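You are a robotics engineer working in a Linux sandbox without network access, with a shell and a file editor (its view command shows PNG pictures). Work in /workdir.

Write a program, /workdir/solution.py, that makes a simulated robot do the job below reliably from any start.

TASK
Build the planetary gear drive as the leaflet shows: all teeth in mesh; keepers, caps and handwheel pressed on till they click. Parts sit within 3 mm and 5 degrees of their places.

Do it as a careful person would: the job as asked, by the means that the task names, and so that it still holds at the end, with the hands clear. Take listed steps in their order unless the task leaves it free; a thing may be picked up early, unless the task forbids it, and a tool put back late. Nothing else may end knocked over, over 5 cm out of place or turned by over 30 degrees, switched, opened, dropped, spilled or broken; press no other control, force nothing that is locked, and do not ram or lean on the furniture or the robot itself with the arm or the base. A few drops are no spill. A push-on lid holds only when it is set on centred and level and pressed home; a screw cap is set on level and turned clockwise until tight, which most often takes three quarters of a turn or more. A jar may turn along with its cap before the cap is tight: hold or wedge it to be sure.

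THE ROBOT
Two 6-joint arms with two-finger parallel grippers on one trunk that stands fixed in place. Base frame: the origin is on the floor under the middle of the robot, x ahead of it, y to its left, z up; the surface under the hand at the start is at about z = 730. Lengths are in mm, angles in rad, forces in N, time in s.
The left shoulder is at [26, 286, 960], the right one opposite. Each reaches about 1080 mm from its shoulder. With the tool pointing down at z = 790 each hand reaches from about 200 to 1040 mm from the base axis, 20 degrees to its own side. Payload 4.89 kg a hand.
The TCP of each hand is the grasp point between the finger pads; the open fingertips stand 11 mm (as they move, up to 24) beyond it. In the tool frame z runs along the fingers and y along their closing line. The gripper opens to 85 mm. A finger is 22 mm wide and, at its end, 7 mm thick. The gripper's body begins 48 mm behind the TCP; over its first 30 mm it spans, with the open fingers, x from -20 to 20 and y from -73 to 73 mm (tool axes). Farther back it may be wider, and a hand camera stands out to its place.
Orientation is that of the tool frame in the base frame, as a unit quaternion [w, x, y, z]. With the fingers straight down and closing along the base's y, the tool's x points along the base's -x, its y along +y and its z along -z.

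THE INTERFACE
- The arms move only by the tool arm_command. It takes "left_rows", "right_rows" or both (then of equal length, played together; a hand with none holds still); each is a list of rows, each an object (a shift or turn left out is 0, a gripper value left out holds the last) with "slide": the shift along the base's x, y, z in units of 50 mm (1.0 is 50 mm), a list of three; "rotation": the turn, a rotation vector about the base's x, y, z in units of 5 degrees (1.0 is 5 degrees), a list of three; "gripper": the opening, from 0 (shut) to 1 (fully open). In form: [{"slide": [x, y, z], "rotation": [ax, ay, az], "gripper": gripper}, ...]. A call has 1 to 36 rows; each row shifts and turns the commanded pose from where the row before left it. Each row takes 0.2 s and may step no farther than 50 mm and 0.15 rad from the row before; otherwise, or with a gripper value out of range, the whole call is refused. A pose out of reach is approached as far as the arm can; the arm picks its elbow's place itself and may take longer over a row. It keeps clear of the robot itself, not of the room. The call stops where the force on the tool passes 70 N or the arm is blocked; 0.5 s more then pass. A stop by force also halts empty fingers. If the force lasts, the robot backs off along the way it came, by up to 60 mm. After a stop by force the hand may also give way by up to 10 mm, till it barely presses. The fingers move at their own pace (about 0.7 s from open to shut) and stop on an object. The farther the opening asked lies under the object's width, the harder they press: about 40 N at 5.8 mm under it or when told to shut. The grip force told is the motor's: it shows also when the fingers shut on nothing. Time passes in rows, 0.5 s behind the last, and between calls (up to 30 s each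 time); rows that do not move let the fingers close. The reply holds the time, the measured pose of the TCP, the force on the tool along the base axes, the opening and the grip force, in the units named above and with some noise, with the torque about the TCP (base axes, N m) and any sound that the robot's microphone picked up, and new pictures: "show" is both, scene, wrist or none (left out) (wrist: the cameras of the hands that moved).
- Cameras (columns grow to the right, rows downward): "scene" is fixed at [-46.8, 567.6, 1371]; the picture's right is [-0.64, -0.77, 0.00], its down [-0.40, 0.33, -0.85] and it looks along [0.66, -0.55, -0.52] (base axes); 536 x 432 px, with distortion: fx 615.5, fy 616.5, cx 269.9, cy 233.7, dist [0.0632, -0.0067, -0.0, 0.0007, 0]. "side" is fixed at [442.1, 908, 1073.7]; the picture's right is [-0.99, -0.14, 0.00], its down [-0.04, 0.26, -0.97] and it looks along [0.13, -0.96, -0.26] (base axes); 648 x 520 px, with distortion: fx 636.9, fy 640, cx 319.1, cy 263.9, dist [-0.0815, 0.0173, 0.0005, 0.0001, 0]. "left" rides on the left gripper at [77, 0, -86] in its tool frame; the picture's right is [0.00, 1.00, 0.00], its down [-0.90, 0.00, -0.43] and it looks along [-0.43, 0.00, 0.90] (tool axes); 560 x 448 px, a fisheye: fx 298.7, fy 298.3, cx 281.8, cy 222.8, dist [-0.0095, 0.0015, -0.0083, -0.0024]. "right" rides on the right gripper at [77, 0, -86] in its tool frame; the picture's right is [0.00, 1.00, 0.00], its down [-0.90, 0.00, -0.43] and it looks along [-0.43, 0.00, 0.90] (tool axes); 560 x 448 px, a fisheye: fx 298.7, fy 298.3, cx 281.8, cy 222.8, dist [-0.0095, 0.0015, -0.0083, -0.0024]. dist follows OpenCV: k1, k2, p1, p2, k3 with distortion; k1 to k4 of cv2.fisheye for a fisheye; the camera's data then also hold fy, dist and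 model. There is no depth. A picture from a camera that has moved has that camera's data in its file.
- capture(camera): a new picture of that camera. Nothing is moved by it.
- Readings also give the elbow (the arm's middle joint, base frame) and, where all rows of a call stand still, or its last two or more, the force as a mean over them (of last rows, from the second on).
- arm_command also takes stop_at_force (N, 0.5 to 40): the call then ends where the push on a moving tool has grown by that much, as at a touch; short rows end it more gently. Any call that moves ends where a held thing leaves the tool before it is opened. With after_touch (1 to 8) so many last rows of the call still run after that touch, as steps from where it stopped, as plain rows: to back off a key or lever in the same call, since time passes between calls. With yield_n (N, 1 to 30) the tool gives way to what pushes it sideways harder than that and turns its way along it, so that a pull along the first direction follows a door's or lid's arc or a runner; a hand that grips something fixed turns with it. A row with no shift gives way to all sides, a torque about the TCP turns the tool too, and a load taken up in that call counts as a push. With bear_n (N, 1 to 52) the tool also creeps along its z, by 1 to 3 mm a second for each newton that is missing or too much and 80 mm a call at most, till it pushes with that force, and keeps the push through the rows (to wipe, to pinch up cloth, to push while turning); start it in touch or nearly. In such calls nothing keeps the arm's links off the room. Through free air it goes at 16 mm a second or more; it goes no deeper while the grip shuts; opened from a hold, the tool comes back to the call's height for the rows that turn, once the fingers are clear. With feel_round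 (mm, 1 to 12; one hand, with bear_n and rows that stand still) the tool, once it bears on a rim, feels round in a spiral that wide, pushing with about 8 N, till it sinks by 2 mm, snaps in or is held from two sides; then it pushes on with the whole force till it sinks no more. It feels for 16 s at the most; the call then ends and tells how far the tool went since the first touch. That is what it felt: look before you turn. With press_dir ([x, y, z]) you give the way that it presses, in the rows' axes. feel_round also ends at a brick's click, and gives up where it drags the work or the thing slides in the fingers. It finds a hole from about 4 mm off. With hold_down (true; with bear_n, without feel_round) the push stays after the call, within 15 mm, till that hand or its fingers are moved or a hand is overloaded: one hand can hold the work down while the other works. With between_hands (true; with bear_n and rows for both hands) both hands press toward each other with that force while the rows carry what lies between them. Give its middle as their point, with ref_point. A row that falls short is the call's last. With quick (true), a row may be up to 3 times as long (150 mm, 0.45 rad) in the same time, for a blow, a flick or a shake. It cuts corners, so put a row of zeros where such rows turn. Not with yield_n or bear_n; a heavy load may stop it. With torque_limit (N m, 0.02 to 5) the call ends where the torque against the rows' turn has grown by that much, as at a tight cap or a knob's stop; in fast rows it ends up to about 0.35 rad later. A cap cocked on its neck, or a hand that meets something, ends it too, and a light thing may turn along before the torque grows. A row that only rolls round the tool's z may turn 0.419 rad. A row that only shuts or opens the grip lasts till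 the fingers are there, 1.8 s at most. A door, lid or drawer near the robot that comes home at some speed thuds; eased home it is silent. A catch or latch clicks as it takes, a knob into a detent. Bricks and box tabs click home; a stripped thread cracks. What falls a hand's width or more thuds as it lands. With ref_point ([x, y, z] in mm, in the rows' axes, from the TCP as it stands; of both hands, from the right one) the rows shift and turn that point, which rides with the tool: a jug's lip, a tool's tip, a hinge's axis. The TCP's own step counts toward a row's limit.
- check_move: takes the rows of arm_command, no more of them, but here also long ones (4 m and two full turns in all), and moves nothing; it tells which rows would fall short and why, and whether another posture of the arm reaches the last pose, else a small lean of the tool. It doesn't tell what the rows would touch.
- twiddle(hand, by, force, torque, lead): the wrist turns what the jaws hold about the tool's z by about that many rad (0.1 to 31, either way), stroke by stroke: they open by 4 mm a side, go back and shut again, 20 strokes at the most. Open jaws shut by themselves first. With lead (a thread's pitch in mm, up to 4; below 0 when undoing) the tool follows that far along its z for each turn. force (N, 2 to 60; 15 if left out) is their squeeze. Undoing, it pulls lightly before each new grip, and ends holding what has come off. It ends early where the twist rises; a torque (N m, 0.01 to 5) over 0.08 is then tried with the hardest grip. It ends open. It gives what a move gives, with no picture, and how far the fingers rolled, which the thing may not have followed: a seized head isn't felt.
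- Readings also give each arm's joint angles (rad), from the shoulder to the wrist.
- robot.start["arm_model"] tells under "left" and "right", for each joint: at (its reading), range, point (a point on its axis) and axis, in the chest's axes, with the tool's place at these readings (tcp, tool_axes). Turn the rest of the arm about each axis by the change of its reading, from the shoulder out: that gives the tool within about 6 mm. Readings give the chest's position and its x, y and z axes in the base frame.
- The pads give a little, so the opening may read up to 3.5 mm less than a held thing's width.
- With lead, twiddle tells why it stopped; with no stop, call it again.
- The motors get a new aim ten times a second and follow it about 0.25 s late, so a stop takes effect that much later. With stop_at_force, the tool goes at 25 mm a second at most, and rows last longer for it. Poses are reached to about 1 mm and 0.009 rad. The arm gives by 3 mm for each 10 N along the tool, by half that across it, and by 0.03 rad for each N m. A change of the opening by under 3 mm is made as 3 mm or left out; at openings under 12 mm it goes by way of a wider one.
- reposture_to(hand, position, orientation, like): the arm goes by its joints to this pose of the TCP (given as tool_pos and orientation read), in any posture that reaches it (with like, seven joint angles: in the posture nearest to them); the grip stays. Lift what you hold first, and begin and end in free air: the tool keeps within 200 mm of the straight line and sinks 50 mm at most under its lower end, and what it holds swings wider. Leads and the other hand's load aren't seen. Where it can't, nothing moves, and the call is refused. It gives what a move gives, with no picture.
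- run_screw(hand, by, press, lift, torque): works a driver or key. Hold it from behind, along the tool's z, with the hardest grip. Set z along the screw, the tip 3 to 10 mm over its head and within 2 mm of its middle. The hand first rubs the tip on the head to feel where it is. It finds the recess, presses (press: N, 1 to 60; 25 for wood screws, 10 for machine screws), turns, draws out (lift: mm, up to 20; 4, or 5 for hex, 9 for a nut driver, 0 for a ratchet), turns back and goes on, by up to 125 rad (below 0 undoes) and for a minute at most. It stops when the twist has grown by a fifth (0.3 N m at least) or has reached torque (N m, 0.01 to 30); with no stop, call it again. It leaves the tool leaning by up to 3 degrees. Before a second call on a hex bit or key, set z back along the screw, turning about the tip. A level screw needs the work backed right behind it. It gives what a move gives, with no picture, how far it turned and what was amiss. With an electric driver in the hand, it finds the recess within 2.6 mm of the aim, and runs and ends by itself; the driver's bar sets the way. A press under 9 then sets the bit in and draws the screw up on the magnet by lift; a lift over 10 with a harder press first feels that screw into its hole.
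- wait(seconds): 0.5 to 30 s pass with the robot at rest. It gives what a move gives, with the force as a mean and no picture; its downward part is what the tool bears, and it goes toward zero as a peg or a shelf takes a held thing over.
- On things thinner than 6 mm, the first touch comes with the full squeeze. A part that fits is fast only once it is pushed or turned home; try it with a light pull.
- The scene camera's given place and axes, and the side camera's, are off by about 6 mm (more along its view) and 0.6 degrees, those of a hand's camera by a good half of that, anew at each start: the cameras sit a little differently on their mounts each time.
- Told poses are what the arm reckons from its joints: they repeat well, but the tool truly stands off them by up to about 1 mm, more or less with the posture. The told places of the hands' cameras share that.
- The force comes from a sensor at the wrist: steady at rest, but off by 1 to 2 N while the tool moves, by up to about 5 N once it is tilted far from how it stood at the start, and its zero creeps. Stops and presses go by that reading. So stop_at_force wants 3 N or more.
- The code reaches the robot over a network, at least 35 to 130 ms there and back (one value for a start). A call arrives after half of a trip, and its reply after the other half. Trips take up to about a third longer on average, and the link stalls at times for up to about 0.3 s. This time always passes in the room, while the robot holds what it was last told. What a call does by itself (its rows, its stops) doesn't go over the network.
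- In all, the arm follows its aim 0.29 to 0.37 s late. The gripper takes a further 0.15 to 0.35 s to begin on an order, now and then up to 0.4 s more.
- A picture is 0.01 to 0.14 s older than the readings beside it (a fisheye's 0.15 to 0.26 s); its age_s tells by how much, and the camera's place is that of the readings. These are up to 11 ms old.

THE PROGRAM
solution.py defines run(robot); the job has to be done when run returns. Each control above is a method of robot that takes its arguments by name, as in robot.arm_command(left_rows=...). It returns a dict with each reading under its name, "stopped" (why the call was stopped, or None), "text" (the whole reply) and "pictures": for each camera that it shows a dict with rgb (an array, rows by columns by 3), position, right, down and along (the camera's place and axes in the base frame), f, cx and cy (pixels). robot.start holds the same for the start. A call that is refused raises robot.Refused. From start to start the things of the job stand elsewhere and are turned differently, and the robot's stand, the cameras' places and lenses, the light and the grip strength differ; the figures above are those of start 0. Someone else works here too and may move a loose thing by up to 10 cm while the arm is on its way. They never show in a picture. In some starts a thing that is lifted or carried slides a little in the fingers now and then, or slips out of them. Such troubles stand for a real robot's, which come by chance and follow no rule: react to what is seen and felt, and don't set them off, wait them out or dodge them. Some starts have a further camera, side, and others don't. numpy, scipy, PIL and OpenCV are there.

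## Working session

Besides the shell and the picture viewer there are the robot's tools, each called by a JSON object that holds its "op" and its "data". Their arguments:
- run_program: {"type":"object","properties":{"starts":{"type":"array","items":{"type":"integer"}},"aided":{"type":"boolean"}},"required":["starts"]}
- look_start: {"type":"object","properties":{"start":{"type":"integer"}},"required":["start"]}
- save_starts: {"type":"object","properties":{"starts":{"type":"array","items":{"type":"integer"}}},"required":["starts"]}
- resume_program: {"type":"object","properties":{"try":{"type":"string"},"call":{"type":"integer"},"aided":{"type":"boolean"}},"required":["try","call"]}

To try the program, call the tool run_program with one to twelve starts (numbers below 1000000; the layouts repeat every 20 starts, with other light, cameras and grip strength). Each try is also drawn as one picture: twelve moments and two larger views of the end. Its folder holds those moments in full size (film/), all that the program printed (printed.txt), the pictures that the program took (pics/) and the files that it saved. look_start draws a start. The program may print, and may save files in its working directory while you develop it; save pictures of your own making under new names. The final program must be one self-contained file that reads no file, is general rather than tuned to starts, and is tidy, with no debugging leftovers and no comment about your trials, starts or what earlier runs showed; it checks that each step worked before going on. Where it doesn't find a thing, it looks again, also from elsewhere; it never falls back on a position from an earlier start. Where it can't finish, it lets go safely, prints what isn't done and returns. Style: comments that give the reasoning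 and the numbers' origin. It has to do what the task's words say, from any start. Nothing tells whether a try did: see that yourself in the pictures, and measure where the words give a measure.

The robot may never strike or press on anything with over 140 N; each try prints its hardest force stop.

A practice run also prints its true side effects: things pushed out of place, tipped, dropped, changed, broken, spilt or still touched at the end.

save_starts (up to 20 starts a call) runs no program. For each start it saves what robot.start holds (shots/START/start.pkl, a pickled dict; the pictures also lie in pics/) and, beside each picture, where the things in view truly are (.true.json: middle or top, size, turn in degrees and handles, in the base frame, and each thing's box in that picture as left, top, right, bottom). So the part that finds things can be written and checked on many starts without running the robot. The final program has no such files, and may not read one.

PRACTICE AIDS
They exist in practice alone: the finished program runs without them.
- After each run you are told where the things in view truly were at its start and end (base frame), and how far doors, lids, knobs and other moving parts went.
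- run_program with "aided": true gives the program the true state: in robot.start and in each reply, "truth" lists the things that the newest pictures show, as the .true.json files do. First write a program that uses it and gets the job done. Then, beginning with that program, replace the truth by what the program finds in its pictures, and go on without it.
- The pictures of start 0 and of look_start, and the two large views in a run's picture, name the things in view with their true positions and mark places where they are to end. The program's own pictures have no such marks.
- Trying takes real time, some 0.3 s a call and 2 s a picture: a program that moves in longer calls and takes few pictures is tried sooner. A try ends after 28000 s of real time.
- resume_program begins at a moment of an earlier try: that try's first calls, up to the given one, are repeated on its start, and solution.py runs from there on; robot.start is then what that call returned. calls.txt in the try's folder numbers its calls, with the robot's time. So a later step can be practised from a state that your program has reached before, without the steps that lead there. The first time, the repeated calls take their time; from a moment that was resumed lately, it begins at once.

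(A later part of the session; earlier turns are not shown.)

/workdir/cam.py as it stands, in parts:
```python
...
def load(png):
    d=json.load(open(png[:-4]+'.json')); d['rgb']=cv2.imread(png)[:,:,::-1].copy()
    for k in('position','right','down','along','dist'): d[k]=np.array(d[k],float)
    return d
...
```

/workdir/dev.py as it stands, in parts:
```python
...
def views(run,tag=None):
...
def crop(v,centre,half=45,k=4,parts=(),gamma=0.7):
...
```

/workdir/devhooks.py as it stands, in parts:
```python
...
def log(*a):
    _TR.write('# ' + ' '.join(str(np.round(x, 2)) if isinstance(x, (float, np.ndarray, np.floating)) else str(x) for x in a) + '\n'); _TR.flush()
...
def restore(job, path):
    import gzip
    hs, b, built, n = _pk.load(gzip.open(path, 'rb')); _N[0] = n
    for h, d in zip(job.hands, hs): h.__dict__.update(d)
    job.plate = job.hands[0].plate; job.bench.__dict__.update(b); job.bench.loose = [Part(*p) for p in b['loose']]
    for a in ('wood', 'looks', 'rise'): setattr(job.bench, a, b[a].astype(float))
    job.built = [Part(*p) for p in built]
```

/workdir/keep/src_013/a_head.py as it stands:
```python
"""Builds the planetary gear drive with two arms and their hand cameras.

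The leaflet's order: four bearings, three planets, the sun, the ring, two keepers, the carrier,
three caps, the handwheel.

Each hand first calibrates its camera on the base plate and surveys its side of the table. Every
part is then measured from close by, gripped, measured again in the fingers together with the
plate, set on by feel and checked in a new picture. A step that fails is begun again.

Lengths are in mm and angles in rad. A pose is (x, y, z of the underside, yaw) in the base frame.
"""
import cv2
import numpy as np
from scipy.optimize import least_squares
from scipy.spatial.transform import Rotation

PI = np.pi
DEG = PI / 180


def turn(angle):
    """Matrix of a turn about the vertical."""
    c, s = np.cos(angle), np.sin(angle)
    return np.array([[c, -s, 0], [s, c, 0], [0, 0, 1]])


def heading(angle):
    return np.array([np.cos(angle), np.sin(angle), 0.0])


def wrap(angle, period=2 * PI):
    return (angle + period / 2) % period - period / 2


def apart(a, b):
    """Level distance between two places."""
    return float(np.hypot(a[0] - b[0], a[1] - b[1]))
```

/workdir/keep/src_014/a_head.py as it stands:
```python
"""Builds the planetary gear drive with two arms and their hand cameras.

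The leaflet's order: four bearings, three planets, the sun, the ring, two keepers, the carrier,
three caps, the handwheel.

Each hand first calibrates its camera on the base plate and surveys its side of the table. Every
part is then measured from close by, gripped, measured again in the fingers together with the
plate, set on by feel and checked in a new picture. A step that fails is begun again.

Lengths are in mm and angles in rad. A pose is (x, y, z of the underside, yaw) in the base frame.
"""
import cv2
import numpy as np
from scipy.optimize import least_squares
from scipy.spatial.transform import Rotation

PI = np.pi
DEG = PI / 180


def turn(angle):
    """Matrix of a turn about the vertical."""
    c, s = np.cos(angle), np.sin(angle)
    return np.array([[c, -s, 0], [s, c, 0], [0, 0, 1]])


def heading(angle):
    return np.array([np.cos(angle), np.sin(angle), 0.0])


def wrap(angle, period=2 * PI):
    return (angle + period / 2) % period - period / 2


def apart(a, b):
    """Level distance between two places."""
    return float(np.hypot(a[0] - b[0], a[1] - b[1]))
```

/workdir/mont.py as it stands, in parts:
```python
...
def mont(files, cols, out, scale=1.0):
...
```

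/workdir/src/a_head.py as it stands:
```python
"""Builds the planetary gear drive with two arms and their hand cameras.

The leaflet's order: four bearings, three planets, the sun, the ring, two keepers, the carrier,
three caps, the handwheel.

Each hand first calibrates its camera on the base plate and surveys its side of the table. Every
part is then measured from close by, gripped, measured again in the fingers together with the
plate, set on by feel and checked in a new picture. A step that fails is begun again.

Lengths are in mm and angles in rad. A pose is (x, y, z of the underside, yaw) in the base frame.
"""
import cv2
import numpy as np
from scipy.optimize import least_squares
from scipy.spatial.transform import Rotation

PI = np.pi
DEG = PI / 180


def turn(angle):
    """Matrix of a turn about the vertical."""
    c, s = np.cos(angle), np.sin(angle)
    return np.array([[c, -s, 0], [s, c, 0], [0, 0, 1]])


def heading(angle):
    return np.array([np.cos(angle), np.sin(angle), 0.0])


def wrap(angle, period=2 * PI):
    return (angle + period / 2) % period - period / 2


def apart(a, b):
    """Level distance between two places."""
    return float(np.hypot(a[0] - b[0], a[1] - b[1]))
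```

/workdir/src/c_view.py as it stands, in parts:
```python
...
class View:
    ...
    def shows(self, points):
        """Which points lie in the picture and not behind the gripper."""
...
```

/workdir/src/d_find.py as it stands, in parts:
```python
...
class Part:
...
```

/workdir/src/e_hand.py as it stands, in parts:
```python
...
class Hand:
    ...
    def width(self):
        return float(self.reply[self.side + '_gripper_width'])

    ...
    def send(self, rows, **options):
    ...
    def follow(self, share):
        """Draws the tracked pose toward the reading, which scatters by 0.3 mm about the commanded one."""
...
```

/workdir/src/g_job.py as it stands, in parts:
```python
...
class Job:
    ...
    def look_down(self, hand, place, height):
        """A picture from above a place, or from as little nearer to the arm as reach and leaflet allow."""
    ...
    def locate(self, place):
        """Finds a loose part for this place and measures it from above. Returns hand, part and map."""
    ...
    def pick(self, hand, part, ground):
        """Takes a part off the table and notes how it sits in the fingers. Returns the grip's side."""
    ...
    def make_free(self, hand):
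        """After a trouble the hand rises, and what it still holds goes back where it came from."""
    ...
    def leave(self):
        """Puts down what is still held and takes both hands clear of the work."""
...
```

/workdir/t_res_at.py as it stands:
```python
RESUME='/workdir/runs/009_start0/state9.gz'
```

```bash
cd /workdir && cat src/f_bench.py src/g_job.py
```

```text
# ---------------------------------------------------------------------------------------------
# What is known of the table
# ---------------------------------------------------------------------------------------------

class Bench:
    """The loose parts, and the big things (leaflet, wall, another kit) that the hands must not meet."""
    CELL, CELLS = 4.0, 401
    STEEP = 1.9                 # the leaflet leans back: it rises by this much for each mm from its foot

    def __init__(self):
        self.loose = []
        self.wood, self.looks = np.zeros((2, self.CELLS, self.CELLS))
        self.rise = np.zeros((self.CELLS, self.CELLS))
        self.near_big = np.zeros((self.CELLS, self.CELLS), bool)

    def cells(self, points):
        k = np.round((points[..., :2] - [600, 0]) / self.CELL).astype(int) + self.CELLS // 2
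        return tuple(np.moveaxis(np.clip(k, 0, self.CELLS - 1), -1, 0))

    def take_in(self, ground):
        cells = self.cells(ground.points[ground.shown])
        np.add.at(self.wood, cells, np.maximum(ground.wood, off_plate(ground.points, ground.plate) < 15)[ground.shown])
        np.add.at(self.looks, cells, 1)

    def add(self, parts):
        """Notes sightings; those on a big thing are prints on the leaflet. Returns the others."""
        parts = [p for p in parts if not self.near_big[self.cells(p.pose)]]
        self.loose = distinct(self.loose + parts)
        return parts

    def forget(self, place, within):
        self.loose = [p for p in self.loose if apart(p.pose, place) > within]

    def find_big_things(self):
        """Whatever is not wood and is wider than any loose part counts as rising like the leaflet."""
        covered = cv2.morphologyEx((self.wood < 0.6 * self.looks).astype(np.uint8), cv2.MORPH_OPEN, np.ones((11, 11)))
        covered[self.cells(np.array([200.0, 0]))[0]::-1] = 0        # the robot's stand and the floor
        big = np.zeros_like(covered)
        for contour in cv2.findContours(covered, cv2.RETR_EXTERNAL, cv2.CHAIN_APPROX_SIMPLE)[0]:
            # A box round each, since the leaflet's orange prints pass for wood.
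            cv2.fillConvexPoly(big, np.round(cv2.boxPoints(cv2.minAreaRect(contour))).astype(np.int32), 1)
        self.near_big = cv2.dilate(big, np.ones((3, 3))) > 0
        for k in range(1, self.CELLS):
            goes_on = (big[k] > 0) | ((self.looks[k] == 0) & (self.rise[k - 1] > 0))
            self.rise[k] = np.where(goes_on, self.rise[k - 1] + self.STEEP * self.CELL, 0)
        self.rise = np.minimum(cv2.dilate(self.rise, np.ones((3, 3))), 280)     # the leaflet's height
        self.loose = [p for p in self.loose if not self.near_big[self.cells(p.pose)]]

    def headroom(self, points):
        """How far the lowest of the points stays above the big things."""
        rise = self.rise[self.cells(points)]
        return float(np.min(points[:, 2] - TABLE - rise, where=rise > 0, initial=100))


# ---------------------------------------------------------------------------------------------
# The job
# ---------------------------------------------------------------------------------------------

PINS = [ORBIT * heading(a * DEG)[:2] for a in (0, 120, -120)]
KEEPER_PINS = [(0, 83), (0, -83)]
# The leaflet's steps: kind and pose in the plate's frame. With 12, 15 and 42 teeth all are in mesh when
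# the sun has a tooth, and the ring a gap, toward each planet, and each planet has a tooth pointing outward.
STEPS = ([('bearing', (*pin, 0, 0)) for pin in [(0, 0)] + PINS] + [('planet', (*pin, 0, 0)) for pin in PINS]
         + [('sun', (0, 0, 0, 0)), ('ring', (0, 0, 0, PERIOD['ring'] / 2))] + [('keeper', (*pin, 0, 0)) for pin in KEEPER_PINS]
         + [('carrier', (0, 0, 11.5, 0))] + [('cap', (*pin, 22.5, 0)) for pin in PINS] + [('wheel', (0, 0, 24, 0))])
SNAPS = ('keeper', 'cap', 'wheel')
GREY = ('bearing', 'keeper', 'carrier')     # like the plate, so only their edges tell
# Width between the pads, the fingertips' height over the part's underside, the TCP's distance from its middle.
# The sun is taken by its shaft, the ring by its wall, a keeper by its head (above the ring), and the
# carrier from the end of one arm to the notch between the other two, which centres it.
GRIP = {'bearing': (22, 2.5, 0), 'planet': (49.5, 2.5, 0.3), 'sun': (15.5, 18, 0), 'ring': (15.2, 2.5, 67.4),
        'keeper': (26, 14, 0), 'carrier': (64.7, 2.5, 17.3), 'cap': (16, 2.5, 0), 'wheel': (43, 3, 0)}
CLEAR = TABLE + 52              # above all loose parts (35) and the caps on the drive (44)
# How high over its seat a part first meets a pin or another part.
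MOUTH = {'bearing': 32, 'planet': 12, 'sun': 12, 'ring': 12, 'keeper': 12, 'carrier': 23, 'cap': 10, 'wheel': 11}
PLAY = 6.0                      # between each pad and the part as the open fingers come down


def grips(part, sides=(1, -1)):
    """The ways to hold a part: which finger is the outer one, and the hand's pose."""
    width, tips, offset = GRIP[part.kind]
    for side in sides:
        for way in part.pose[3] + np.arange(0, 2 * PI - 0.01, PERIOD.get(part.kind, 10 * DEG)):
            yaw = wrap(way - side * PI / 2)
            if abs(yaw) < 92 * DEG:
                yield side, np.r_[part.pose[:3] + offset * heading(way) + [0, 0, tips + tip_reach(width)], yaw]


def finger_room(pose, width, play, clutter):
    """The least distance from the opened fingers, which thicken toward the hand, to points above their tips."""
    x, y, z = ((clutter - pose[:3]) @ turn(pose[3])).T
    up = z + tip_reach(width)
    beyond = np.maximum(width / 2 - np.abs(y), np.abs(y) - (width / 2 + play + 7 + 0.4 * np.maximum(up, 0)))
    beside = np.abs(x) - FINGER_HALF
    distance = np.hypot(np.maximum(beyond, 0), np.maximum(beside, 0)) + np.minimum(np.maximum(beyond, beside), 0)
    return float(np.min(distance, where=up > -1, initial=50))


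class Job:
    def __init__(self, robot):
        self.robot = robot
        self.hands = [Hand(robot, 'left'), Hand(robot, 'right')]
        self.bench = Bench()
        self.plate = None
        self.built = []             # the parts on the plate, in its frame

    # -- moving about

    def take_turn(self, hand):
        """Only one hand is over the table at a time; the other waits high up before its shoulder."""
        for other in self.hands:
            if other is not hand and not other.parked:
                self.park(other)
        hand.parked = False

    def park(self, hand):
        self.travel(hand, np.array([400, 420 * hand.sign, 1000.0]), 0.0)
        hand.parked = True

    def travel(self, hand, pos, yaw, opening=None):
        """Goes to a pose above the parts. If the leaflet is in the way, it draws back from it first."""
        def room(pose):
            return self.bench.headroom(hand.hull(pose[:3], pose[3], max(hand.width(), opening or 0)))

        start, end = np.r_[hand.pos, hand.yaw], np.r_[pos, yaw]
        needed = min(12, room(start) - 4, room(end) - 4)
        for back in range(0, 240, 40):
            way = [start, start - [back, 0, 0, 0], end - [back, 0, 0, 0], end] if back else [start, end]
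            if all(room(pose) >= needed for a, b in zip(way, way[1:]) for pose in np.linspace(a, b, 12)):
                break
        for pose in way[1:]:
            hand.go(pose[:3], yaw=pose[3], opening=opening, rest=int(pose is end))

    def look_down(self, hand, place, height):
        """A picture from above a place, or from as little nearer to the arm as reach and leaflet allow."""
        self.take_turn(hand)
        over = np.r_[place[:2], TABLE + height] - tool_axes(0) @ CAMERA_AT
        home = np.array([250, 420 * hand.sign, over[2]]) - over
        for shift in np.arange(0, 400, 10):
            for pos in (over - [shift, 0, 0], over + shift * home / np.linalg.norm(home)):
                if hand.stretch(pos) < 0.99 and self.bench.headroom(hand.hull(pos, 0.0, 85)) > 15:
                    self.travel(hand, pos, 0.0, 85)
                    return hand.look()
        raise Trouble('no place to look from')

    # -- getting ready

    def search_plate(self):
        """The plate's rough pose, from the first pictures or else from high above the table."""
        for hand in self.hands:
            plate = find_plate(hand.view_of(self.robot.start['pictures'][hand.side]))
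            if plate is not None:
                return plate
        for hand in self.hands:
            for place in ((500, 0), (400, 150 * hand.sign), (600, 250 * hand.sign)):
                plate = find_plate(self.look_down(hand, place, 400))
                if plate is not None:
                    return plate
        raise Trouble('the base plate was not found')

    def prepare(self, hand):
        """Touches the plate for the hand's true height, then calibrates its camera on the plate's edges."""
        self.take_turn(hand)
        bare = put([-55, -55, tip_reach(30)], np.r_[self.plate[:3], wrap(self.plate[3], PI)])     # no pin or bracket here
        hand.go(bare + [0, 0, 120], yaw=0.0, opening=30, rest=0)
        hand.go(bare + [0, 0, 12])
        if not hand.sink(bare[2] - 10, 4, step=2):
            raise Trouble('the plate was not felt')
        change = hand.reading()[0][2] - tip_reach(hand.width()) - self.plate[2]
        hand.lift += change
        hand.pos[2] -= change
        hand.go(hand.pos + [0, 0, 70], rest=0)
        TAG[0] = 'cal'  #DEV
        views = []
        # Several turns and heights tell the camera's shift from its tilt.
        for x, y, z, yaw in ((-60, 0, 160, 0), (-60, -70, 180, 0), (0, -65, 180, 90), (-60, 70, 180, 0),
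                             (0, 65, 180, -90), (-60, 0, 250, 0), (40, 0, 250, 0)):
            pos = self.plate[:3] + [x, y, z] - tool_axes(yaw * DEG) @ CAMERA_AT
            while hand.stretch(pos) > 0.99:
                pos += [-5, 5 * hand.sign, 0]
            hand.go(pos, yaw=yaw * DEG, opening=85)
            views.append(hand.look())
        hand.calibrate(views, self.plate)
        self.plate = hand.plate

    def scan(self, hand, place, height):
        """Looks down on a place and notes the loose parts. Returns the picture's map and those parts."""
        ground = Ground(self.look_down(hand, place, height), hand.plate)
        built = [Part(part.kind, compose(hand.plate, part.pose)) for part in self.built]
        loose = []
        for part in ground.parts():
            top = part.pose[:3] + [0, 0, HEIGHT[part.kind]]
            if not any(self.explains(other, part, along_sight(ground.view, top, other.pose[2] + HEIGHT[other.kind])) for other in built):
                loose.append(part)
        return ground, self.bench.add(loose)

    @staticmethod
    def explains(built, sighting, where):
        if built.kind == sighting.kind:
            return apart(built.pose, where) < 6
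        return sighting.kind in ('bearing', 'keeper') and built.outside(where) < 3

    def survey(self, hand, shift=0, height=300):
        """Six pictures from 300 mm cover the hand's half of the table."""
        TAG[0] = 'survey'  #DEV
        for x, y in ((60, 110), (-110, 110), (-270, 110), (-270, 330), (-110, 330), (60, 330)):
            self.bench.take_in(self.scan(hand, (self.plate[0] + x + shift, self.plate[1] + (y + shift) * hand.sign), height)[0])

    # -- taking a part

    def hand_for(self, part, place):
        return min(self.hands, key=lambda hand: hand.stretch(part.pose) + hand.stretch(compose(self.plate, place.pose)))

    def locate(self, place):
        """Finds a loose part for this place and measures it from above. Returns hand, part and map."""
        views = [(0, 300), (45, 260)]       # further surveys: shift and height
        for _ in range(20):
            known = [p for p in self.bench.loose if p.kind == place.kind]
            if not known:
                if not views:
                    break
                self.bench.loose = []
                shift, height = views.pop(0)
                for hand in sorted(self.hands, key=lambda h: h.parked):
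                    self.survey(hand, shift, height)
                continue
            guess = max(known, key=lambda p: (off_plate(p.pose[:3], self.plate) < 0, p.quality))
            hand = self.hand_for(guess, place)
            self.bench.forget(guess.pose, 15)
            TAG[0] = 'over'  #DEV
            ground, parts = self.scan(hand, guess.pose, 280 if place.kind == 'ring' else 225)
            for part in parts:
                if part.kind == place.kind and apart(part.pose, guess.pose) < 15:
                    return hand, part, ground
            log('NOT AT', guess.pose)  #DEV
        raise GiveUp('no %s was found' % place.kind)

    def drive(self, plate):
        """Points on all that stands on the plate."""
        pins = [arc(4, 32, 12, pin)[:, :3] for pin in PINS] + [arc(4, 10.5, 12, pin)[:, :3] for pin in [(0, 0)] + KEEPER_PINS]
        return put(np.vstack(pins + [part.outline() for part in self.built]), plate)

    def best_grip(self, hand, part, clutter, play, sides=(1, -1)):
        """The grip with room for the fingers and the hand, and otherwise with the wrist turned least."""
        width = GRIP[part.kind][0]

        def merit(grip):
            pose = grip[1]
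            headroom = self.bench.headroom(hand.hull(pose[:3], pose[3], width + 2 * play))
            return (min(finger_room(pose, width, play, clutter), 5) + min(headroom - 15, 0) / 2
                    - abs(pose[3]) - 500 * max(hand.stretch(pose[:3]) - 0.98, 0))

        grip = max(grips(part, sides), key=merit)
        log('grip', part.kind, grip[0], grip[1], 'merit', merit(grip))  #DEV
        return grip

    def pick(self, hand, part, ground):
        """Takes a part off the table and notes how it sits in the fingers. Returns the grip's side."""
        width = GRIP[part.kind][0]
        points = ground.points[ground.shown & (ground.wood < 0.5)]
        clutter = np.vstack([points[(part.outside(points) > 6) & (off_plate(points, hand.plate) > -3)] + [0, 0, 6],
                             self.drive(hand.plate)])
        side, pose = self.best_grip(hand, part, clutter, PLAY)
        opening = width + 2 * PLAY
        self.travel(hand, np.r_[pose[:2], CLEAR + tip_reach(opening)], pose[3], opening)
        TAG[0] = 'hover'  #DEV
        near, score = fit_part(hand.look(), part.kind, part.pose, 4)
        log('hover', part.kind, part.pose, 'near-over', near - part.pose, score)  #DEV
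        if score < 0.8 * LEAST_EDGES[part.kind] or apart(near, part.pose) > 2.5:
            raise Trouble('the %s is no longer where it was seen' % part.kind)
        pose[:2] += (near - part.pose)[:2] / 2
        hand.go(np.r_[pose[:2], hand.pos[2]], rest=0)
        if hand.sink(pose[2], 6, step=4):
            raise Trouble('a finger met something beside the %s' % part.kind)
        got = hand.grip(width - 9)          # the full squeeze comes at 5.8 mm under the width
        TAG[0] = 'gripped'  #DEV
        view = hand.look()
        held, score = fit_part(view, part.kind, near, 4)
        log('gripped', got, 'held', relative(view.hand, held), 'moved', held - near, score)  #DEV
        if abs(got - width) > 2.5:
            hand.grip(opening)
            raise Trouble('the fingers closed to %.0f mm on the %s' % (got, part.kind))
        hand.load, hand.taken_from = Part(part.kind, relative(view.hand, held), score), np.r_[hand.pos, hand.yaw]
        self.bench.forget(part.pose, 10)
        hand.go(hand.at_height(CLEAR - hand.load.pose[2]), step=25, rest=0)
        return side

    # -- setting it on

    def hand_pose(self, hand, goal, yaw):
        """The hand's pose, nearest to this yaw, that puts the held part at the goal."""
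        held = hand.load
        if held.kind in PERIOD:
            yaw += wrap(goal[3] - held.pose[3] - yaw, PERIOD[held.kind])
        return np.r_[goal[:3] - turn(yaw) @ held.pose[:3], yaw]

    def check_hold(self, hand, view):
        """One picture can't tell a slide downward from one sideways, so a part that slid is taken anew."""
        kind = hand.load.kind
        expected = compose(view.hand, hand.load.pose)
        close_score = fit_part(view, kind, expected, 0)[1]
        wide, wide_score = fit_part(view, kind, expected, 6)
        shifted = apart(wide, expected) > 1.2 or abs(wrap(wide[3] - expected[3], PERIOD.get(kind, PI))) > 2 * DEG
        log('held', relative(view.hand, wide) - hand.load.pose, wide_score, close_score, hand.width())  #DEV
        if (abs(hand.width() - GRIP[kind][0]) > 2.5 or close_score < 0.5 * hand.load.quality
                or (shifted and wide_score > close_score + 0.04)):
            raise Trouble('the %s slid in the fingers' % kind)

    def lower(self, hand, seat):
        """Lowers the held part with a light push, and a firmer one after a catch on a chamfer. Returns the gap left."""
        gap = np.inf
        for force in (8, 14, 14, 14):
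            hand.sink(seat - 10, force)
            before, gap = gap, hand.reading()[0][2] - seat
            log('seat gap', gap, hand.force())  #DEV
            if gap < 1.5 or before - gap < 0.7 or hand.clicked:
                break
        return gap

    def set_on(self, hand, place, side):
        kind = place.kind
        goal = compose(hand.plate, place.pose)
        yaw = self.best_grip(hand, Part(kind, goal), self.drive(hand.plate), 3, (side,))[1][3]
        pose = self.hand_pose(hand, goal, yaw)
        self.travel(hand, np.r_[pose[:2], hand.pos[2]], pose[3])
        TAG[0] = 'held'  #DEV
        view = hand.look()
        self.check_hold(hand, view)
        pose = self.hand_pose(hand, compose(hand.plate_in(view), place.pose), yaw)
        hand.go(pose[:3] + [0, 0, MOUTH[kind] + 3], yaw=pose[3], step=10)
        log('aim', pose, 'reading-aim', hand.reading()[0] - pose[:3], 'plate change', hand.plate_in(view) - hand.plate)  #DEV
        slack = 3.5 if kind in SNAPS else 2.5       # a snap fit stands up to 2.5 mm high before the press
        gap = self.lower(hand, pose[2])
        if gap > slack and not hand.clicked:
            TAG[0] = 'stuck'  #DEV
            hand.look()  #DEV
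            hand.bear([{'slide': [0, 0, 0]}] * 5, 12, feel_round=2.5)
            gap = self.lower(hand, pose[2])
        log('seated', kind, hand.reading()[0] - pose[:3])  #DEV
        if gap > slack and not hand.clicked:
            raise Trouble('the %s stuck %.0f mm above its seat' % (kind, gap))
        hand.taken_from = None                      # from here on it stays, whatever happens
        if kind in SNAPS and not hand.clicked:
            hand.sink(pose[2] - 20, 20)             # a weak grip holds about this much
            log('pressed', kind, hand.reading()[0] - pose[:3], hand.clicked)  #DEV
        self.let_go(hand, 3)

    def let_go(self, hand, play):
        hand.grip(min(hand.width() + 2 * play, 85))
        hand.load = None
        hand.go(hand.at_height(CLEAR + 8 + tip_reach(hand.width())), step=25)

    def press(self, hand, place):
        """Presses a snap fit home with the shut fingertips."""
        top = put(place.pose[:3] + [0, 0, HEIGHT[place.kind] + tip_reach(0)], hand.plate)
        above = np.r_[top[:2], CLEAR + 8 + tip_reach(0)]
        self.travel(hand, above, hand.yaw, 0)
        hand.sink(top[2] - 20, 38)                  # push fits take up to 30 N
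        log('fingertips', hand.reading()[0] - top, hand.clicked)  #DEV
        hand.go(above, step=25)
        if not hand.clicked:
            raise Trouble('the %s did not click' % place.kind)

    def sits(self, hand, place):
        """Whether a slanted picture shows the part at its place. One that stands high would seem shifted in it."""
        view = hand.look()
        goal = compose(hand.plate_in(view), place.pose)
        seen, edges = fit_part(view, place.kind, goal, 4)
        colour = Ground(view, hand.plate).colour_at(Part(place.kind, seen))
        log('after', place.kind, relative(goal, seen), edges, colour)  #DEV
        return apart(seen, goal) < 2.5 and edges > 0.7 * LEAST_EDGES[place.kind] and (colour > 0.3 or place.kind in GREY)

    def sits_after_all(self, hand, place):
        """A second look, with open fingers: a part that slipped just over its pin may have dropped home."""
        self.take_turn(hand)
        self.travel(hand, put(place.pose[:3] * [1, 1, 0] + [0, 0, 90], hand.plate), 0.0, 85)
        return self.sits(hand, place)

    # -- the steps

    def make_free(self, hand):
        """After a trouble the hand rises, and what it still holds goes back where it came from."""
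        if hand.load and hand.width() < GRIP[hand.load.kind][0] - 6:
            # The loss is felt half a second late, so the part lies up to 100 mm back along the way.
            here = np.r_[hand.pos, hand.yaw]
            way = 0 * here if hand.taken_from is None else hand.taken_from - here
            fell = here + way * 100 / max(np.linalg.norm(way[:2]), 100)
            self.bench.add([Part(hand.load.kind, compose(fell, hand.load.pose), 1.0)])
            hand.load = None
        if hand.load and (hand.clicked or hand.taken_from is None):     # a pull on it would lift the whole plate
            self.let_go(hand, 3)
        lowest = hand.load.pose[2] - 5 if hand.load else -tip_reach(hand.width())
        if hand.pos[2] + lowest < CLEAR:
            hand.go(hand.at_height(CLEAR - lowest), lean=0.0, step=15)
        if hand.load:
            back = hand.taken_from
            self.travel(hand, np.r_[back[:2], hand.pos[2]], back[3])
            if not hand.sink(back[2] + 12, 6, step=4):
                hand.sink(back[2] - 6, 4)
            self.bench.add([Part(hand.load.kind, compose(back, hand.load.pose), 1.0)])
            self.let_go(hand, PLAY)

    def fit(self, place):
        """One step of the leaflet, begun again after each trouble."""
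        hand = None
        for other in self.hands:
            other.clicked = False
        for _ in range(8):
            try:
                if hand:
                    self.make_free(hand)
                if not (hand and self.sits_after_all(hand, place)):
                    hand, part, ground = self.locate(place)
                    self.set_on(hand, place, self.pick(hand, part, ground))
                    TAG[0] = 'after'  #DEV
                    if not self.sits(hand, place) and not hand.clicked:
                        raise Trouble('the %s is not seen at its place' % place.kind)
                if place.kind in SNAPS and not hand.clicked:
                    self.press(hand, place)
                self.built.append(place)
                return
            except Trouble as trouble:
                print('Step %d: %s.' % (len(self.built) + 1, str(trouble)[:150]))
                log('TROUBLE', trouble)  #DEV
                TAG[0] = 'trouble'  #DEV
                [h.look() for h in self.hands if not h.parked]  #DEV
        raise GiveUp('the %s could not be fitted' % place.kind)

    def build(self):
        self.plate = self.search_plate()
        for hand in self.hands:
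            self.prepare(hand)
            self.survey(hand)
        self.bench.find_big_things()
        log('loose', len(self.bench.loose), [(p.kind, p.pose[:2].round().tolist()) for p in self.bench.loose])  #DEV
        self.assemble()

    def assemble(self):
        for kind, pose in STEPS[len(self.built):]:
            checkpoint(self, len(self.built))  #DEV
            self.fit(Part(kind, pose))

    def leave(self):
        """Puts down what is still held and takes both hands clear of the work."""
        for hand in self.hands:
            try:
                self.make_free(hand)
                if not hand.parked:
                    self.park(hand)
            except Trouble as trouble:
                print('While leaving: %s.' % trouble)


def run(robot):
    job = Job(robot)
    try:
        job.build()
    except (Trouble, GiveUp) as reason:
        print('Stopped: %s. Not fitted: %s.' % (reason, ', '.join(kind for kind, _ in STEPS[len(job.built):])))
    else:
        print('The drive is built.')
    job.leave()
```

```bash
cd /workdir && cat t_slip.py; cat devhooks.py; cat t_res.py; cat tr.sh; cat dev.py; ls runs | tr '\n' ' '; python3 t_slip.py 2>&1 | tail -40
```

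```text
import glob,re
for f in sorted(glob.glob('/workdir/runs/01*/trace.txt')):
    L=open(f).read().splitlines()
    for i,l in enumerate(L):
        if 'left the tool' in l and not l.startswith('#'):
            k=[x for x in L[:i] if x.startswith('# hover')][-1]; kind=k.split()[2]
            print(f.split('/')[-2],k[8:55],'|',re.sub(r' F\[.*?\] M\[.*?\]','',l)[:110])
            print('      then',[x[8:50] for x in L[i:] if x.startswith('# hover '+kind)][:3])
import pickle as _pk, re as _re, atexit as _ae
np.set_printoptions(precision=2, suppress=True, linewidth=200)
_KEPT = []; _TR = open('trace.txt', 'w'); _N = [0]; TAG = ['']
def keep(hand, pic):
    _KEPT.append(1)
    with open('views.pkl', 'ab') as f:
        _pk.dump(dict(n=len(_KEPT) - 1, call=_N[0], side=hand.side, tag=TAG[0], pic=dict(pic, rgb=cv2.imencode('.png', pic['rgb'])[1]), width=hand.width(), mount=hand.mount, lift=hand.lift, plate=hand.plate, truth=hand.reply.get('truth')), f)
    _TR.write('   view %d\n' % (len(_KEPT) - 1))
def note(hand, rows, options):
    _N[0] += 1; r = hand.reply; s = hand.side
    extra = [l for l in r['text'].split('\n') if not _re.match(r'(t:|left_|right_|chest|left joints allow|right joints allow)', l)]
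    _TR.write('%d t%.0f %s n%d %s pos%s yaw%.0f F%s M%s w%.1f g%.0f %s\n' % (_N[0], r['t'], s[0], len(rows), {k: v for k, v in options.items() if k != 'show'} or '', hand.reading()[0], np.degrees(hand.yaw), r[s + '_ft_force'], r[s + '_moment'], hand.width(), r[s + '_grip_force'], ' | '.join(extra)))
    _TR.flush()
def log(*a):
    _TR.write('# ' + ' '.join(str(np.round(x, 2)) if isinstance(x, (float, np.ndarray, np.floating)) else str(x) for x in a) + '\n'); _TR.flush()
def checkpoint(job, k):
    hs = [{a: b for a, b in h.__dict__.items() if a not in ('robot', 'reply', 'load')} for h in job.hands]
    b = dict(job.bench.__dict__, loose=[(p.kind, p.pose, p.quality) for p in job.bench.loose])
    b['wood'] = b['wood'].astype(np.float16); b['looks'] = b['looks'].astype(np.float16); b['rise'] = b['rise'].astype(np.float32)
    import gzip
    _pk.dump((hs, b, [(p.kind, p.pose) for p in job.built], _N[0]), gzip.open('state%d.gz' % k, 'wb'))
    log('STEP', k, 'after call', _N[0])
def restore(job, path):
    import gzip
    hs, b, built, n = _pk.load(gzip.open(path, 'rb')); _N[0] = n
    for h, d in zip(job.hands, hs): h.__dict__.update(d)
    job.plate = job.hands[0].plate; job.bench.__dict__.update(b); job.bench.loose = [Part(*p) for p in b['loose']]
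    for a in ('wood', 'looks', 'rise'): setattr(job.bench, a, b[a].astype(float))
    job.built = [Part(*p) for p in built]
def run(robot):
    job = Job(robot); restore(job, RESUME)
    try:
        job.assemble()
    except (Trouble, GiveUp) as trouble:
        print('Not done:', trouble)
    job.leave()
#!/bin/bash
# tr.sh RUN [from-step]
sed -n "/STEP ${2:-0} /,\$p" runs/$1/trace.txt | grep -E "^#|stopped|bear_n|heard|reach" | sed 's/stopped in row.*as far along as the tool got/STOP/' | cut -c1-${3:-260}
import glob,json,pickle,sys,time
for f in sorted(glob.glob('/workdir/src/*.py')): exec(compile(open(f).read(),f,'exec'))
from mont import mont
from cam import load
np.set_printoptions(precision=2,suppress=True,linewidth=220)
def truth(s):
    seen={}
    for f in glob.glob(f'/workdir/shots/{s%20}/pics/*.true.json'):
        for t in json.load(open(f))['things']: seen[(t['name'],tuple(t['centre']))]=t
    N={'ball bearing':'bearing','planet gear':'planet','sun gear':'sun','ring gear':'ring','planet carrier':'carrier','pin cap':'cap','ribbed handwheel':'wheel','ring keeper':'keeper'}
    return [(N[t['name']],np.array(t['centre']),t['yaw']) for t in seen.values()]
def views(run,tag=None):
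    out=[]
    with open(f'/workdir/runs/{run}/views.pkl','rb') as f:
        while True:
            try: d=pickle.load(f)
            except EOFError: break
            d['pic']['rgb']=cv2.imdecode(d['pic']['rgb'],1)
            p=dict(d['pic'],position=np.array(d['pic']['position'])-[0,0,d['lift']])
            v=View(p,d['width'],d['mount']); v.info=d
            if tag is None or d['tag']==tag: out.append(v)
    return out
def crop(v,centre,half=45,k=4,parts=(),gamma=0.7):
    uv=v.project(np.array(centre[:3],float)); M=np.array([[k,0,(half-uv[0])*k],[0,k,(half-uv[1])*k]])
    im=cv2.warpAffine(v.rgb,M,(2*half*k,2*half*k),flags=cv2.INTER_CUBIC); im=(255*(im/255.)**gamma).astype(np.uint8)[:,:,::-1].copy()
    for p,col in zip(parts,((0,255,0),(0,0,255),(255,0,0))):
        o=put(visible_edges(v,p.kind,p.pose)[:,:3],p.pose)
        for q in v.project(o):
            cv2.circle(im,tuple(np.round(M@np.r_[q,1]).astype(int).tolist()),1,col,-1)
    cv2.putText(im,'%d %s'%(v.info['n'],v.info['tag']),(2,14),0,0.5,(255,255,0),1)
    return im
def tips(v,up=8): return v.tcp-[0,0,tip_reach(v.opening)-up]
007_start10 007_start15 007_start2 007_start6 007_start8 011_start1 011_start2 011_start3 011_start4 011_start5 011_start6 012_start11 012_start3 012_start5 012_start6 012_start7 012_start9 013_start11 013_start12 013_start13 013_start14 013_start16 013_start17 014_start18 014_start19 014_start20 014_start21 014_start22 014_start23 014_start24 014_start26 014_start27 014_start28 014_start30 014_start35 011_start3 bearing [ 492.18 -117.75  730.      0.  ] near- | 87 t158 r n3  pos[ 492.3  -117.7   808.09] yaw0 w12.7 g0 stopped in row 3 (right hand): the held thing left th
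      then ['bearing [ 489.76 -118.81  730.      0.  ] ', 'bearing [613.89 174.02 730.     0.  ] near', 'bearing [638.6  232.56 730.     0.  ] near']
011_start3 wheel [ 800.71 -212.15  730.      0.  ] near-ov | 370 t646 r n9  pos[ 723.1  -114.4   805.99] yaw0 w34.1 g0 stopped in row 4 (right hand): the held thing left t
      then ['wheel [ 813.48 -200.64  730.      0.  ] ne', 'wheel [ 812.73 -202.7   730.      0.  ] ne', 'wheel [ 811.9  -202.44  730.      0.  ] ne']
011_start6 keeper [625.08 -72.64 738.     0.  ] near-over  | 299 t564 r n2  pos[625.2  -73.1  819.93] yaw0 w14.8 g0 stopped in row 2 (right hand): the held thing left the 
      then ['keeper [624.7  -71.78 738.     0.  ] near-', 'keeper [623.54 -72.16 738.     0.  ] near-', 'keeper [625.4  -72.73 738.     0.  ] near-']
011_start6 keeper [625.4  -72.73 738.     0.  ] near-over  | 359 t673 r n2  pos[624.6  -72.7  820.33] yaw0 w14.0 g0 stopped in row 2 (right hand): the held thing left the 
      then ['keeper [626.37 -73.8  738.     0.  ] near-', 'keeper [626.24 -73.76 738.     0.  ] near-']
012_start11 cap [519.7    0.55 730.     0.  ] near-over [ 0 | 296 t550 l n5  pos[572.4    4.3  815.07] yaw-1 w2.4 g0 heard: pop | stopped in row 4 (left hand): the held thi
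      then ['cap [ 561.96 -233.53  730.      0.  ] near', 'cap [ 745.56 -384.91  730.      0.  ] near', 'cap [637.83  44.07 738.     0.  ] near-ove']
012_start6 wheel [ 624.21 -432.6   730.      0.08] near-ov | 351 t671 r n13  pos[625.3  -80.6  805.43] yaw5 w34.0 g0 stopped in row 10 (right hand): the held thing left th
      then ['wheel [ 625.1  -165.07  730.      0.15] ne', 'wheel [ 623.97 -164.79  730.      0.14] ne', 'wheel [ 623.65 -164.22  730.      0.14] ne']
013_start17 planet [598.52 289.59 730.    -0.24] near-over  | 142 t273 l n9  pos[691.2   69.4  807.19] yaw4 w38.8 g0 stopped in row 7 (left hand): the held thing left the t
      then ['planet [451.85 177.91 730.    -0.19] near-', 'planet [849.46  18.35 730.    -0.12] near-', 'planet [661.39 158.98 730.     0.16] near-']
014_start18 bearing [ 542.33 -222.64  730.      0.  ] near- | 98 t192 r n6  pos[615.6  -40.1  808.47] yaw0 w12.2 g0 stopped in row 6 (right hand): the held thing left the t
      then ['bearing [374.   -17.84 730.     0.  ] near', 'bearing [374.07 -18.07 730.     0.  ] near', 'bearing [ 706.36 -195.11  730.      0.  ] ']
014_start18 bearing [374.07 -18.07 730.     0.  ] near-over | 154 t327 r n8  pos[503.4  -29.1  812.67] yaw-0 w10.9 g0 stopped in row 4 (right hand): the held thing left the
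      then ['bearing [ 706.36 -195.11  730.      0.  ] ', 'bearing [474.34 -57.04 730.     0.  ] near']
014_start28 bearing [ 505.31 -297.75  730.      0.  ] near- | 72 t140 r n11  pos[ 571.7  -204.4   807.93] yaw0 w12.5 g0 stopped in row 4 (right hand): the held thing left t
      then ['bearing [ 523.44 -271.58  730.      0.  ] ', 'bearing [ 828.99 -249.89  730.      0.  ] ', 'bearing [ 802.67 -152.35  730.      0.  ] ']
```

```bash
cd /workdir && cat build.py; python3 - <<'E'
import json,glob
f=sorted(glob.glob('shots/0/pics/*.true.json'))
print(f)
d=json.load(open(f[0]))
print(d.keys())
for t in d['things'][:20]: print(t)
E
cat mont.py
```

```text
import glob,sys
final='final' in sys.argv
extra=[a for a in sys.argv[1:] if a.endswith('.py')]
out=''
for f in sorted(glob.glob('/workdir/src/*.py')):
    out+=open(f).read()
    if f.endswith('a_head.py') and not final: out+=open('/workdir/devhooks.py').read()
for f in extra: out+='\n'+open(f).read()
if final: out=''.join(l for l in out.splitlines(True) if '#DEV' not in l).rstrip()+'\n'
compile(out,'solution.py','exec')
open('/workdir/solution.py','w').write(out)
['shots/0/pics/000_left.true.json', 'shots/0/pics/000_right.true.json', 'shots/0/pics/000_scene.true.json', 'shots/0/pics/000_side.true.json']
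dict_keys(['time_s', 'things'])
{'name': 'ball bearing', 'centre': [614.0, 181.0, 735.0], 'size': [22.0, 22.0, 11.0], 'yaw': 120.0, 'tilt': 0, 'foot_top_z': [730.0, 741.0], 'box': [288, 190, 303, 207]}
{'name': 'ball bearing', 'centre': [763.0, -57.0, 735.0], 'size': [22.0, 22.0, 11.0], 'yaw': -80.0, 'tilt': 0, 'foot_top_z': [730.0, 741.0]}
{'name': 'ball bearing', 'centre': [479.0, 103.0, 735.0], 'size': [22.0, 22.0, 11.0], 'yaw': -42.0, 'tilt': 0, 'foot_top_z': [730.0, 741.0], 'box': [231, 98, 248, 115]}
{'name': 'ball bearing', 'centre': [447.0, -228.0, 735.0], 'size': [22.0, 22.0, 11.0], 'yaw': -120.0, 'tilt': 0, 'foot_top_z': [730.0, 741.0], 'box': [44, 101, 59, 119]}
{'name': 'planet gear', 'centre': [588.0, -167.0, 736.0], 'size': [50.0, 50.0, 12.0], 'yaw': 30.0, 'tilt': 0, 'foot_top_z': [730.0, 742.0], 'box': [75, 170, 102, 202]}
{'name': 'planet gear', 'centre': [793.0, 72.0, 736.0], 'size': [50.0, 50.0, 12.0], 'yaw': 77.0, 'tilt': 0, 'foot_top_z': [730.0, 742.0], 'box': [217, 280, 246, 307]}
{'name': 'planet gear', 'centre': [716.0, 351.0, 736.0], 'size': [50.0, 50.0, 12.0], 'yaw': 88.0, 'tilt': 0, 'foot_top_z': [730.0, 742.0], 'box': [379, 242, 408, 270]}
{'name': 'sun gear', 'centre': [503.0, 266.0, 747.0], 'size': [41.0, 41.0, 35.0], 'yaw': 26.0, 'tilt': 0, 'foot_top_z': [730.0, 765.0], 'box': [342, 109, 373, 140]}
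{'name': 'ring gear', 'centre': [743.0, 213.0, 736.0], 'size': [150.0, 150.0, 12.0], 'yaw': -100.0, 'tilt': 0, 'foot_top_z': [730.0, 742.0], 'box': [268, 229, 359, 307]}
{'name': 'planet carrier', 'centre': [719.0, -325.0, 735.0], 'size': [89.0, 80.0, 11.0], 'yaw': -111.0, 'tilt': 0, 'foot_top_z': [730.0, 741.0], 'box': [32, 228, 65, 268]}
{'name': 'pin cap', 'centre': [515.0, 40.0, 736.0], 'size': [16.0, 16.0, 13.0], 'yaw': -169.0, 'tilt': 0, 'foot_top_z': [730.0, 743.0], 'box': [189, 126, 203, 140]}
{'name': 'pin cap', 'centre': [473.0, 12.0, 736.0], 'size': [16.0, 16.0, 13.0], 'yaw': -160.0, 'tilt': 0, 'foot_top_z': [730.0, 743.0], 'box': [169, 99, 183, 112]}
{'name': 'pin cap', 'centre': [766.0, -233.0, 736.0], 'size': [16.0, 16.0, 13.0], 'yaw': 82.0, 'tilt': 0, 'foot_top_z': [730.0, 743.0], 'box': [81, 267, 91, 278]}
{'name': 'ribbed handwheel', 'centre': [752.0, -168.0, 738.0], 'size': [44.0, 44.0, 16.0], 'yaw': -95.0, 'tilt': 0, 'foot_top_z': [730.0, 746.0], 'box': [97, 256, 120, 282]}
{'name': 'ring keeper', 'centre': [620.0, -332.0, 740.0], 'size': [26.0, 26.0, 21.0], 'yaw': -124.0, 'tilt': 0, 'foot_top_z': [730.0, 751.0], 'box': [24, 201, 37, 215]}
{'name': 'ring keeper', 'centre': [815.0, -217.0, 740.0], 'size': [26.0, 26.0, 21.0], 'yaw': 174.0, 'tilt': 0, 'foot_top_z': [730.0, 751.0], 'box': [90, 286, 104, 302]}
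import sys, cv2, numpy as np
def mont(files, cols, out, scale=1.0):
    ims=[cv2.imread(f) if isinstance(f,str) else f for f in files]
    h=max(i.shape[0] for i in ims); w=max(i.shape[1] for i in ims)
    rows=(len(ims)+cols-1)//cols
    M=np.zeros((rows*h,cols*w,3),np.uint8)
    for k,i in enumerate(ims):
        M[(k//cols)*h:(k//cols)*h+i.shape[0],(k%cols)*w:(k%cols)*w+i.shape[1]]=i
    if scale!=1: M=cv2.resize(M,None,fx=scale,fy=scale,interpolation=cv2.INTER_CUBIC if scale>1 else cv2.INTER_AREA)
    cv2.imwrite(out,M)
if __name__=='__main__':
    mont(sys.argv[4:],int(sys.argv[2]),sys.argv[1],float(sys.argv[3]))
```

```bash
cd /workdir && python3 - <<'E'
from dev import *
V=views('014_start18')
ims=[V[i].rgb[:,:,::-1].copy() for i in (40,41,45,48)]
cv2.imwrite('v/a.png',np.vstack([np.hstack(ims[:2]),np.hstack(ims[2:])]))
print([V[i].info['tag'] for i in (40,41,45,48)])
E
```

```text
['trouble', 'over', 'held', 'trouble']
```

View /workdir/v/a.png

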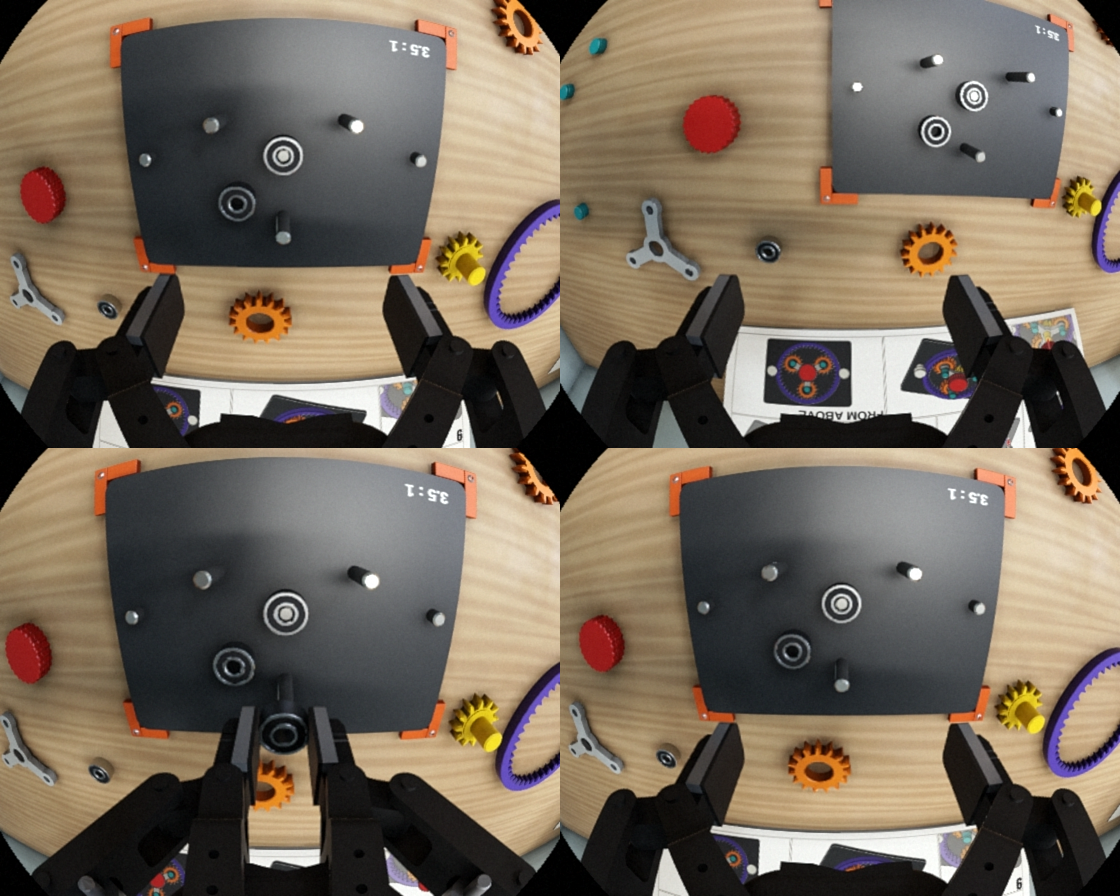

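```bash
cd /workdir && cat > t_drop.py <<'E'
def drop_on_the_way(hand, target, after):
    """Development only: carries toward the target and opens the fingers on the way."""
    way = np.r_[target[:2] - hand.pos[:2], 0]; n = max(int(np.ceil(np.linalg.norm(way) / 40)), 1)
    rows = [{'slide': (way / n / 50).tolist()} for _ in range(n)] + [{'slide': [0, 0, 0]}] * 3
    rows[min(after, n)]['gripper'] = min((hand.width() + 14) / 85, 1)
    hand.send(rows); hand.send([{'slide': [0, 0, 0]}] * 4); hand.follow(1)

def run(robot):
    job = Job(robot); restore(job, RESUME)
    rng = np.random.default_rng(SEED)
    todo = sorted(job.bench.loose, key=lambda p: ['keeper', 'cap', 'sun', 'wheel', 'bearing', 'planet', 'carrier', 'ring'].index(p.kind))
    for p in todo:
        try:
            job.bench.loose = [p]
            place = Part(p.kind, (0, 0, 0, 0))
            hand, part, ground = job.locate(place)
            job.pick(hand, part, ground)
            k = int(rng.integers(0, 2))
            drop_on_the_way(hand, job.plate, k)
            hand.load = None
            TAG[0] = 'dropped'
            mid = (part.pose[:2] + hand.pos[:2]) / 2
            job.look_down(hand, mid, 250)
            log('DROPPED', p.kind, part.pose, 'row', k)
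        except (Trouble, GiveUp) as t:
            print(p.kind, t); job.make_free(hand)
    job.leave()
E
for s in 19 20 21; do grep "STEP 0 " runs/014_start$s/trace.txt; done
echo "RESUME='/workdir/runs/014_start19/state0.gz'; SEED=1" > t_res_at.py; python3 build.py t_drop.py t_res_at.py
```

```text
# STEP 0 after call 62
# STEP 0 after call 62
# STEP 0 after call 62
```

{"op": "resume_program", "data": {"try": "014_start19", "call": 62, "aided": true}}

```text
start 19: the program ran to its end; ended at 478 s after 207 calls; force stops 0; side effects: none; picture: runs/015_start19/film.png
truly, at the start (base frame, mm): ball bearing middle [320.0, -299.0, 735.0], turned 49.0 degrees; ball bearing middle [719.0, -105.0, 735.0], turned -159.0 degrees; ball bearing middle [548.0, -361.0, 735.0], turned -131.0 degrees; ball bearing middle [585.0, -221.0, 735.0], turned 49.0 degrees; planet gear middle [513.0, 343.0, 736.0], turned -37.0 degrees; planet gear middle [307.0, 86.0, 736.0], turned -37.0 degrees; planet gear middle [398.0, -55.0, 736.0], turned -40.0 degrees; sun gear middle [469.0, 213.0, 747.0], turned 47.0 degrees; ring gear middle [703.0, 208.0, 736.0], turned -83.0 degrees; planet carrier middle [727.0, -319.0, 735.0], turned 64.0 degrees; pin cap middle [714.0, -205.0, 736.0], turned 92.0 degrees; pin cap middle [683.0, 12.0, 736.0], turned 167.0 degrees; pin cap middle [491.0, -182.0, 736.0], turned 111.0 degrees; ribbed handwheel middle [542.0, -298.0, 738.0], turned 174.0 degrees; ring keeper middle [752.0, -40.0, 740.0], turned -102.0 degrees; ring keeper middle [458.0, -270.0, 740.0], turned 133.0 degrees
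truly, at the end (base frame, mm): ball bearing middle [365.0, -254.0, 735.0], turned 54.0 degrees; ball bearing middle [701.0, -96.0, 735.0], turned -160.0 degrees; ball bearing middle [551.0, -291.0, 735.0], turned -125.0 degrees; ball bearing middle [582.0, -189.0, 735.0], turned 46.0 degrees; planet gear middle [524.0, 282.0, 736.0], turned -37.0 degrees; planet gear middle [352.0, 84.0, 736.0], turned -33.0 degrees; planet gear middle [450.0, -50.0, 736.0], turned -39.0 degrees; sun gear middle [476.0, 205.0, 747.0], turned 43.0 degrees; ring gear middle [687.0, 182.0, 736.0], turned -84.0 degrees; planet carrier middle [697.0, -253.0, 735.0], turned 56.0 degrees; pin cap middle [673.0, -160.0, 736.0], turned 95.0 degrees; pin cap middle [613.0, -22.0, 744.0], turned 174.0 degrees; pin cap middle [432.0, -127.0, 736.0], turned 113.0 degrees; ribbed handwheel middle [548.0, -255.0, 738.0], turned 173.0 degrees; ring keeper middle [756.0, -9.0, 740.0], turned -27.0 degrees; ring keeper middle [431.0, -398.0, 740.0], turned -139.0 degrees
cap the cap is no longer where it was seen
```

```bash
cd /workdir && cat > t_dr.py <<'E'
from dev import *
import sys
V=views(sys.argv[1],'dropped')
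for t in V[-1].info['truth'] if False else []: print(t)
seen={}
for v in V:
    for t in v.info['truth']:
        if t.get('tilt'): seen[(t['name'],tuple(t['centre']))]=(t['tilt'],t['foot_top_z'],v.info['n'])
print(seen)
E
python3 t_dr.py 015_start19; grep -E "DROPPED|hover" runs/015_start19/trace.txt | cut -c1-100 | head -12; grep -c heard runs/015_start19/trace.txt
```

```text
{('ring keeper', (431.0, -398.0, 740.0)): (180, [730.0, 751.0], 61), ('ring keeper', (756.0, -9.0, 740.0)): (180, [730.0, 751.0], 61)}
# hover keeper [ 457.84 -270.1   730.      0.  ] near-over [0.13 0.05 0.   0.  ] 0.64
# DROPPED keeper [ 457.84 -270.1   730.      0.  ] row 0
# hover keeper [751.83 -40.   730.     0.  ] near-over [ 0.28 -0.13  0.    0.  ] 0.75
# DROPPED keeper [751.83 -40.   730.     0.  ] row 1
# hover cap [683.4   12.16 730.     0.  ] near-over [ 0.18 -0.51  0.    0.  ] 0.67
# DROPPED cap [683.4   12.16 730.     0.  ] row 1
# hover cap [ 491.31 -181.93  730.      0.  ] near-over [ 5.72 -2.28  0.    0.  ] 0.08
# hover cap [ 714.39 -204.8   730.      0.  ] near-over [ 0.   -0.46  0.    0.  ] 0.67
# DROPPED cap [ 714.39 -204.8   730.      0.  ] row 1
# hover sun [469.58 212.94 730.     0.31] near-over [-0.19  0.32  0.    0.  ] 0.45
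# DROPPED sun [469.58 212.94 730.     0.31] row 0
# hover wheel [ 542.67 -298.15  730.     -0.07] near-over [-0.13 -0.05  0.    0.  ] 0.6
0
```

```bash
cd /workdir && python3 - <<'E'
from dev import *
V=views('015_start19')
ims=[]
for c in ([431,-398,740],[756,-9,740]):
    c=np.array(c,float)
    L=[v for v in V if v.info['n']>=(3 if c[0]<500 else 7) and v.shows(c[None])[0]]
    L.sort(key=lambda v:np.linalg.norm(v.at-c))
    ims+=[crop(v,c,half=30,k=4) for v in L[:5]]
mont(ims,5,'v/a.png')
E
```

```text
(no output)
```

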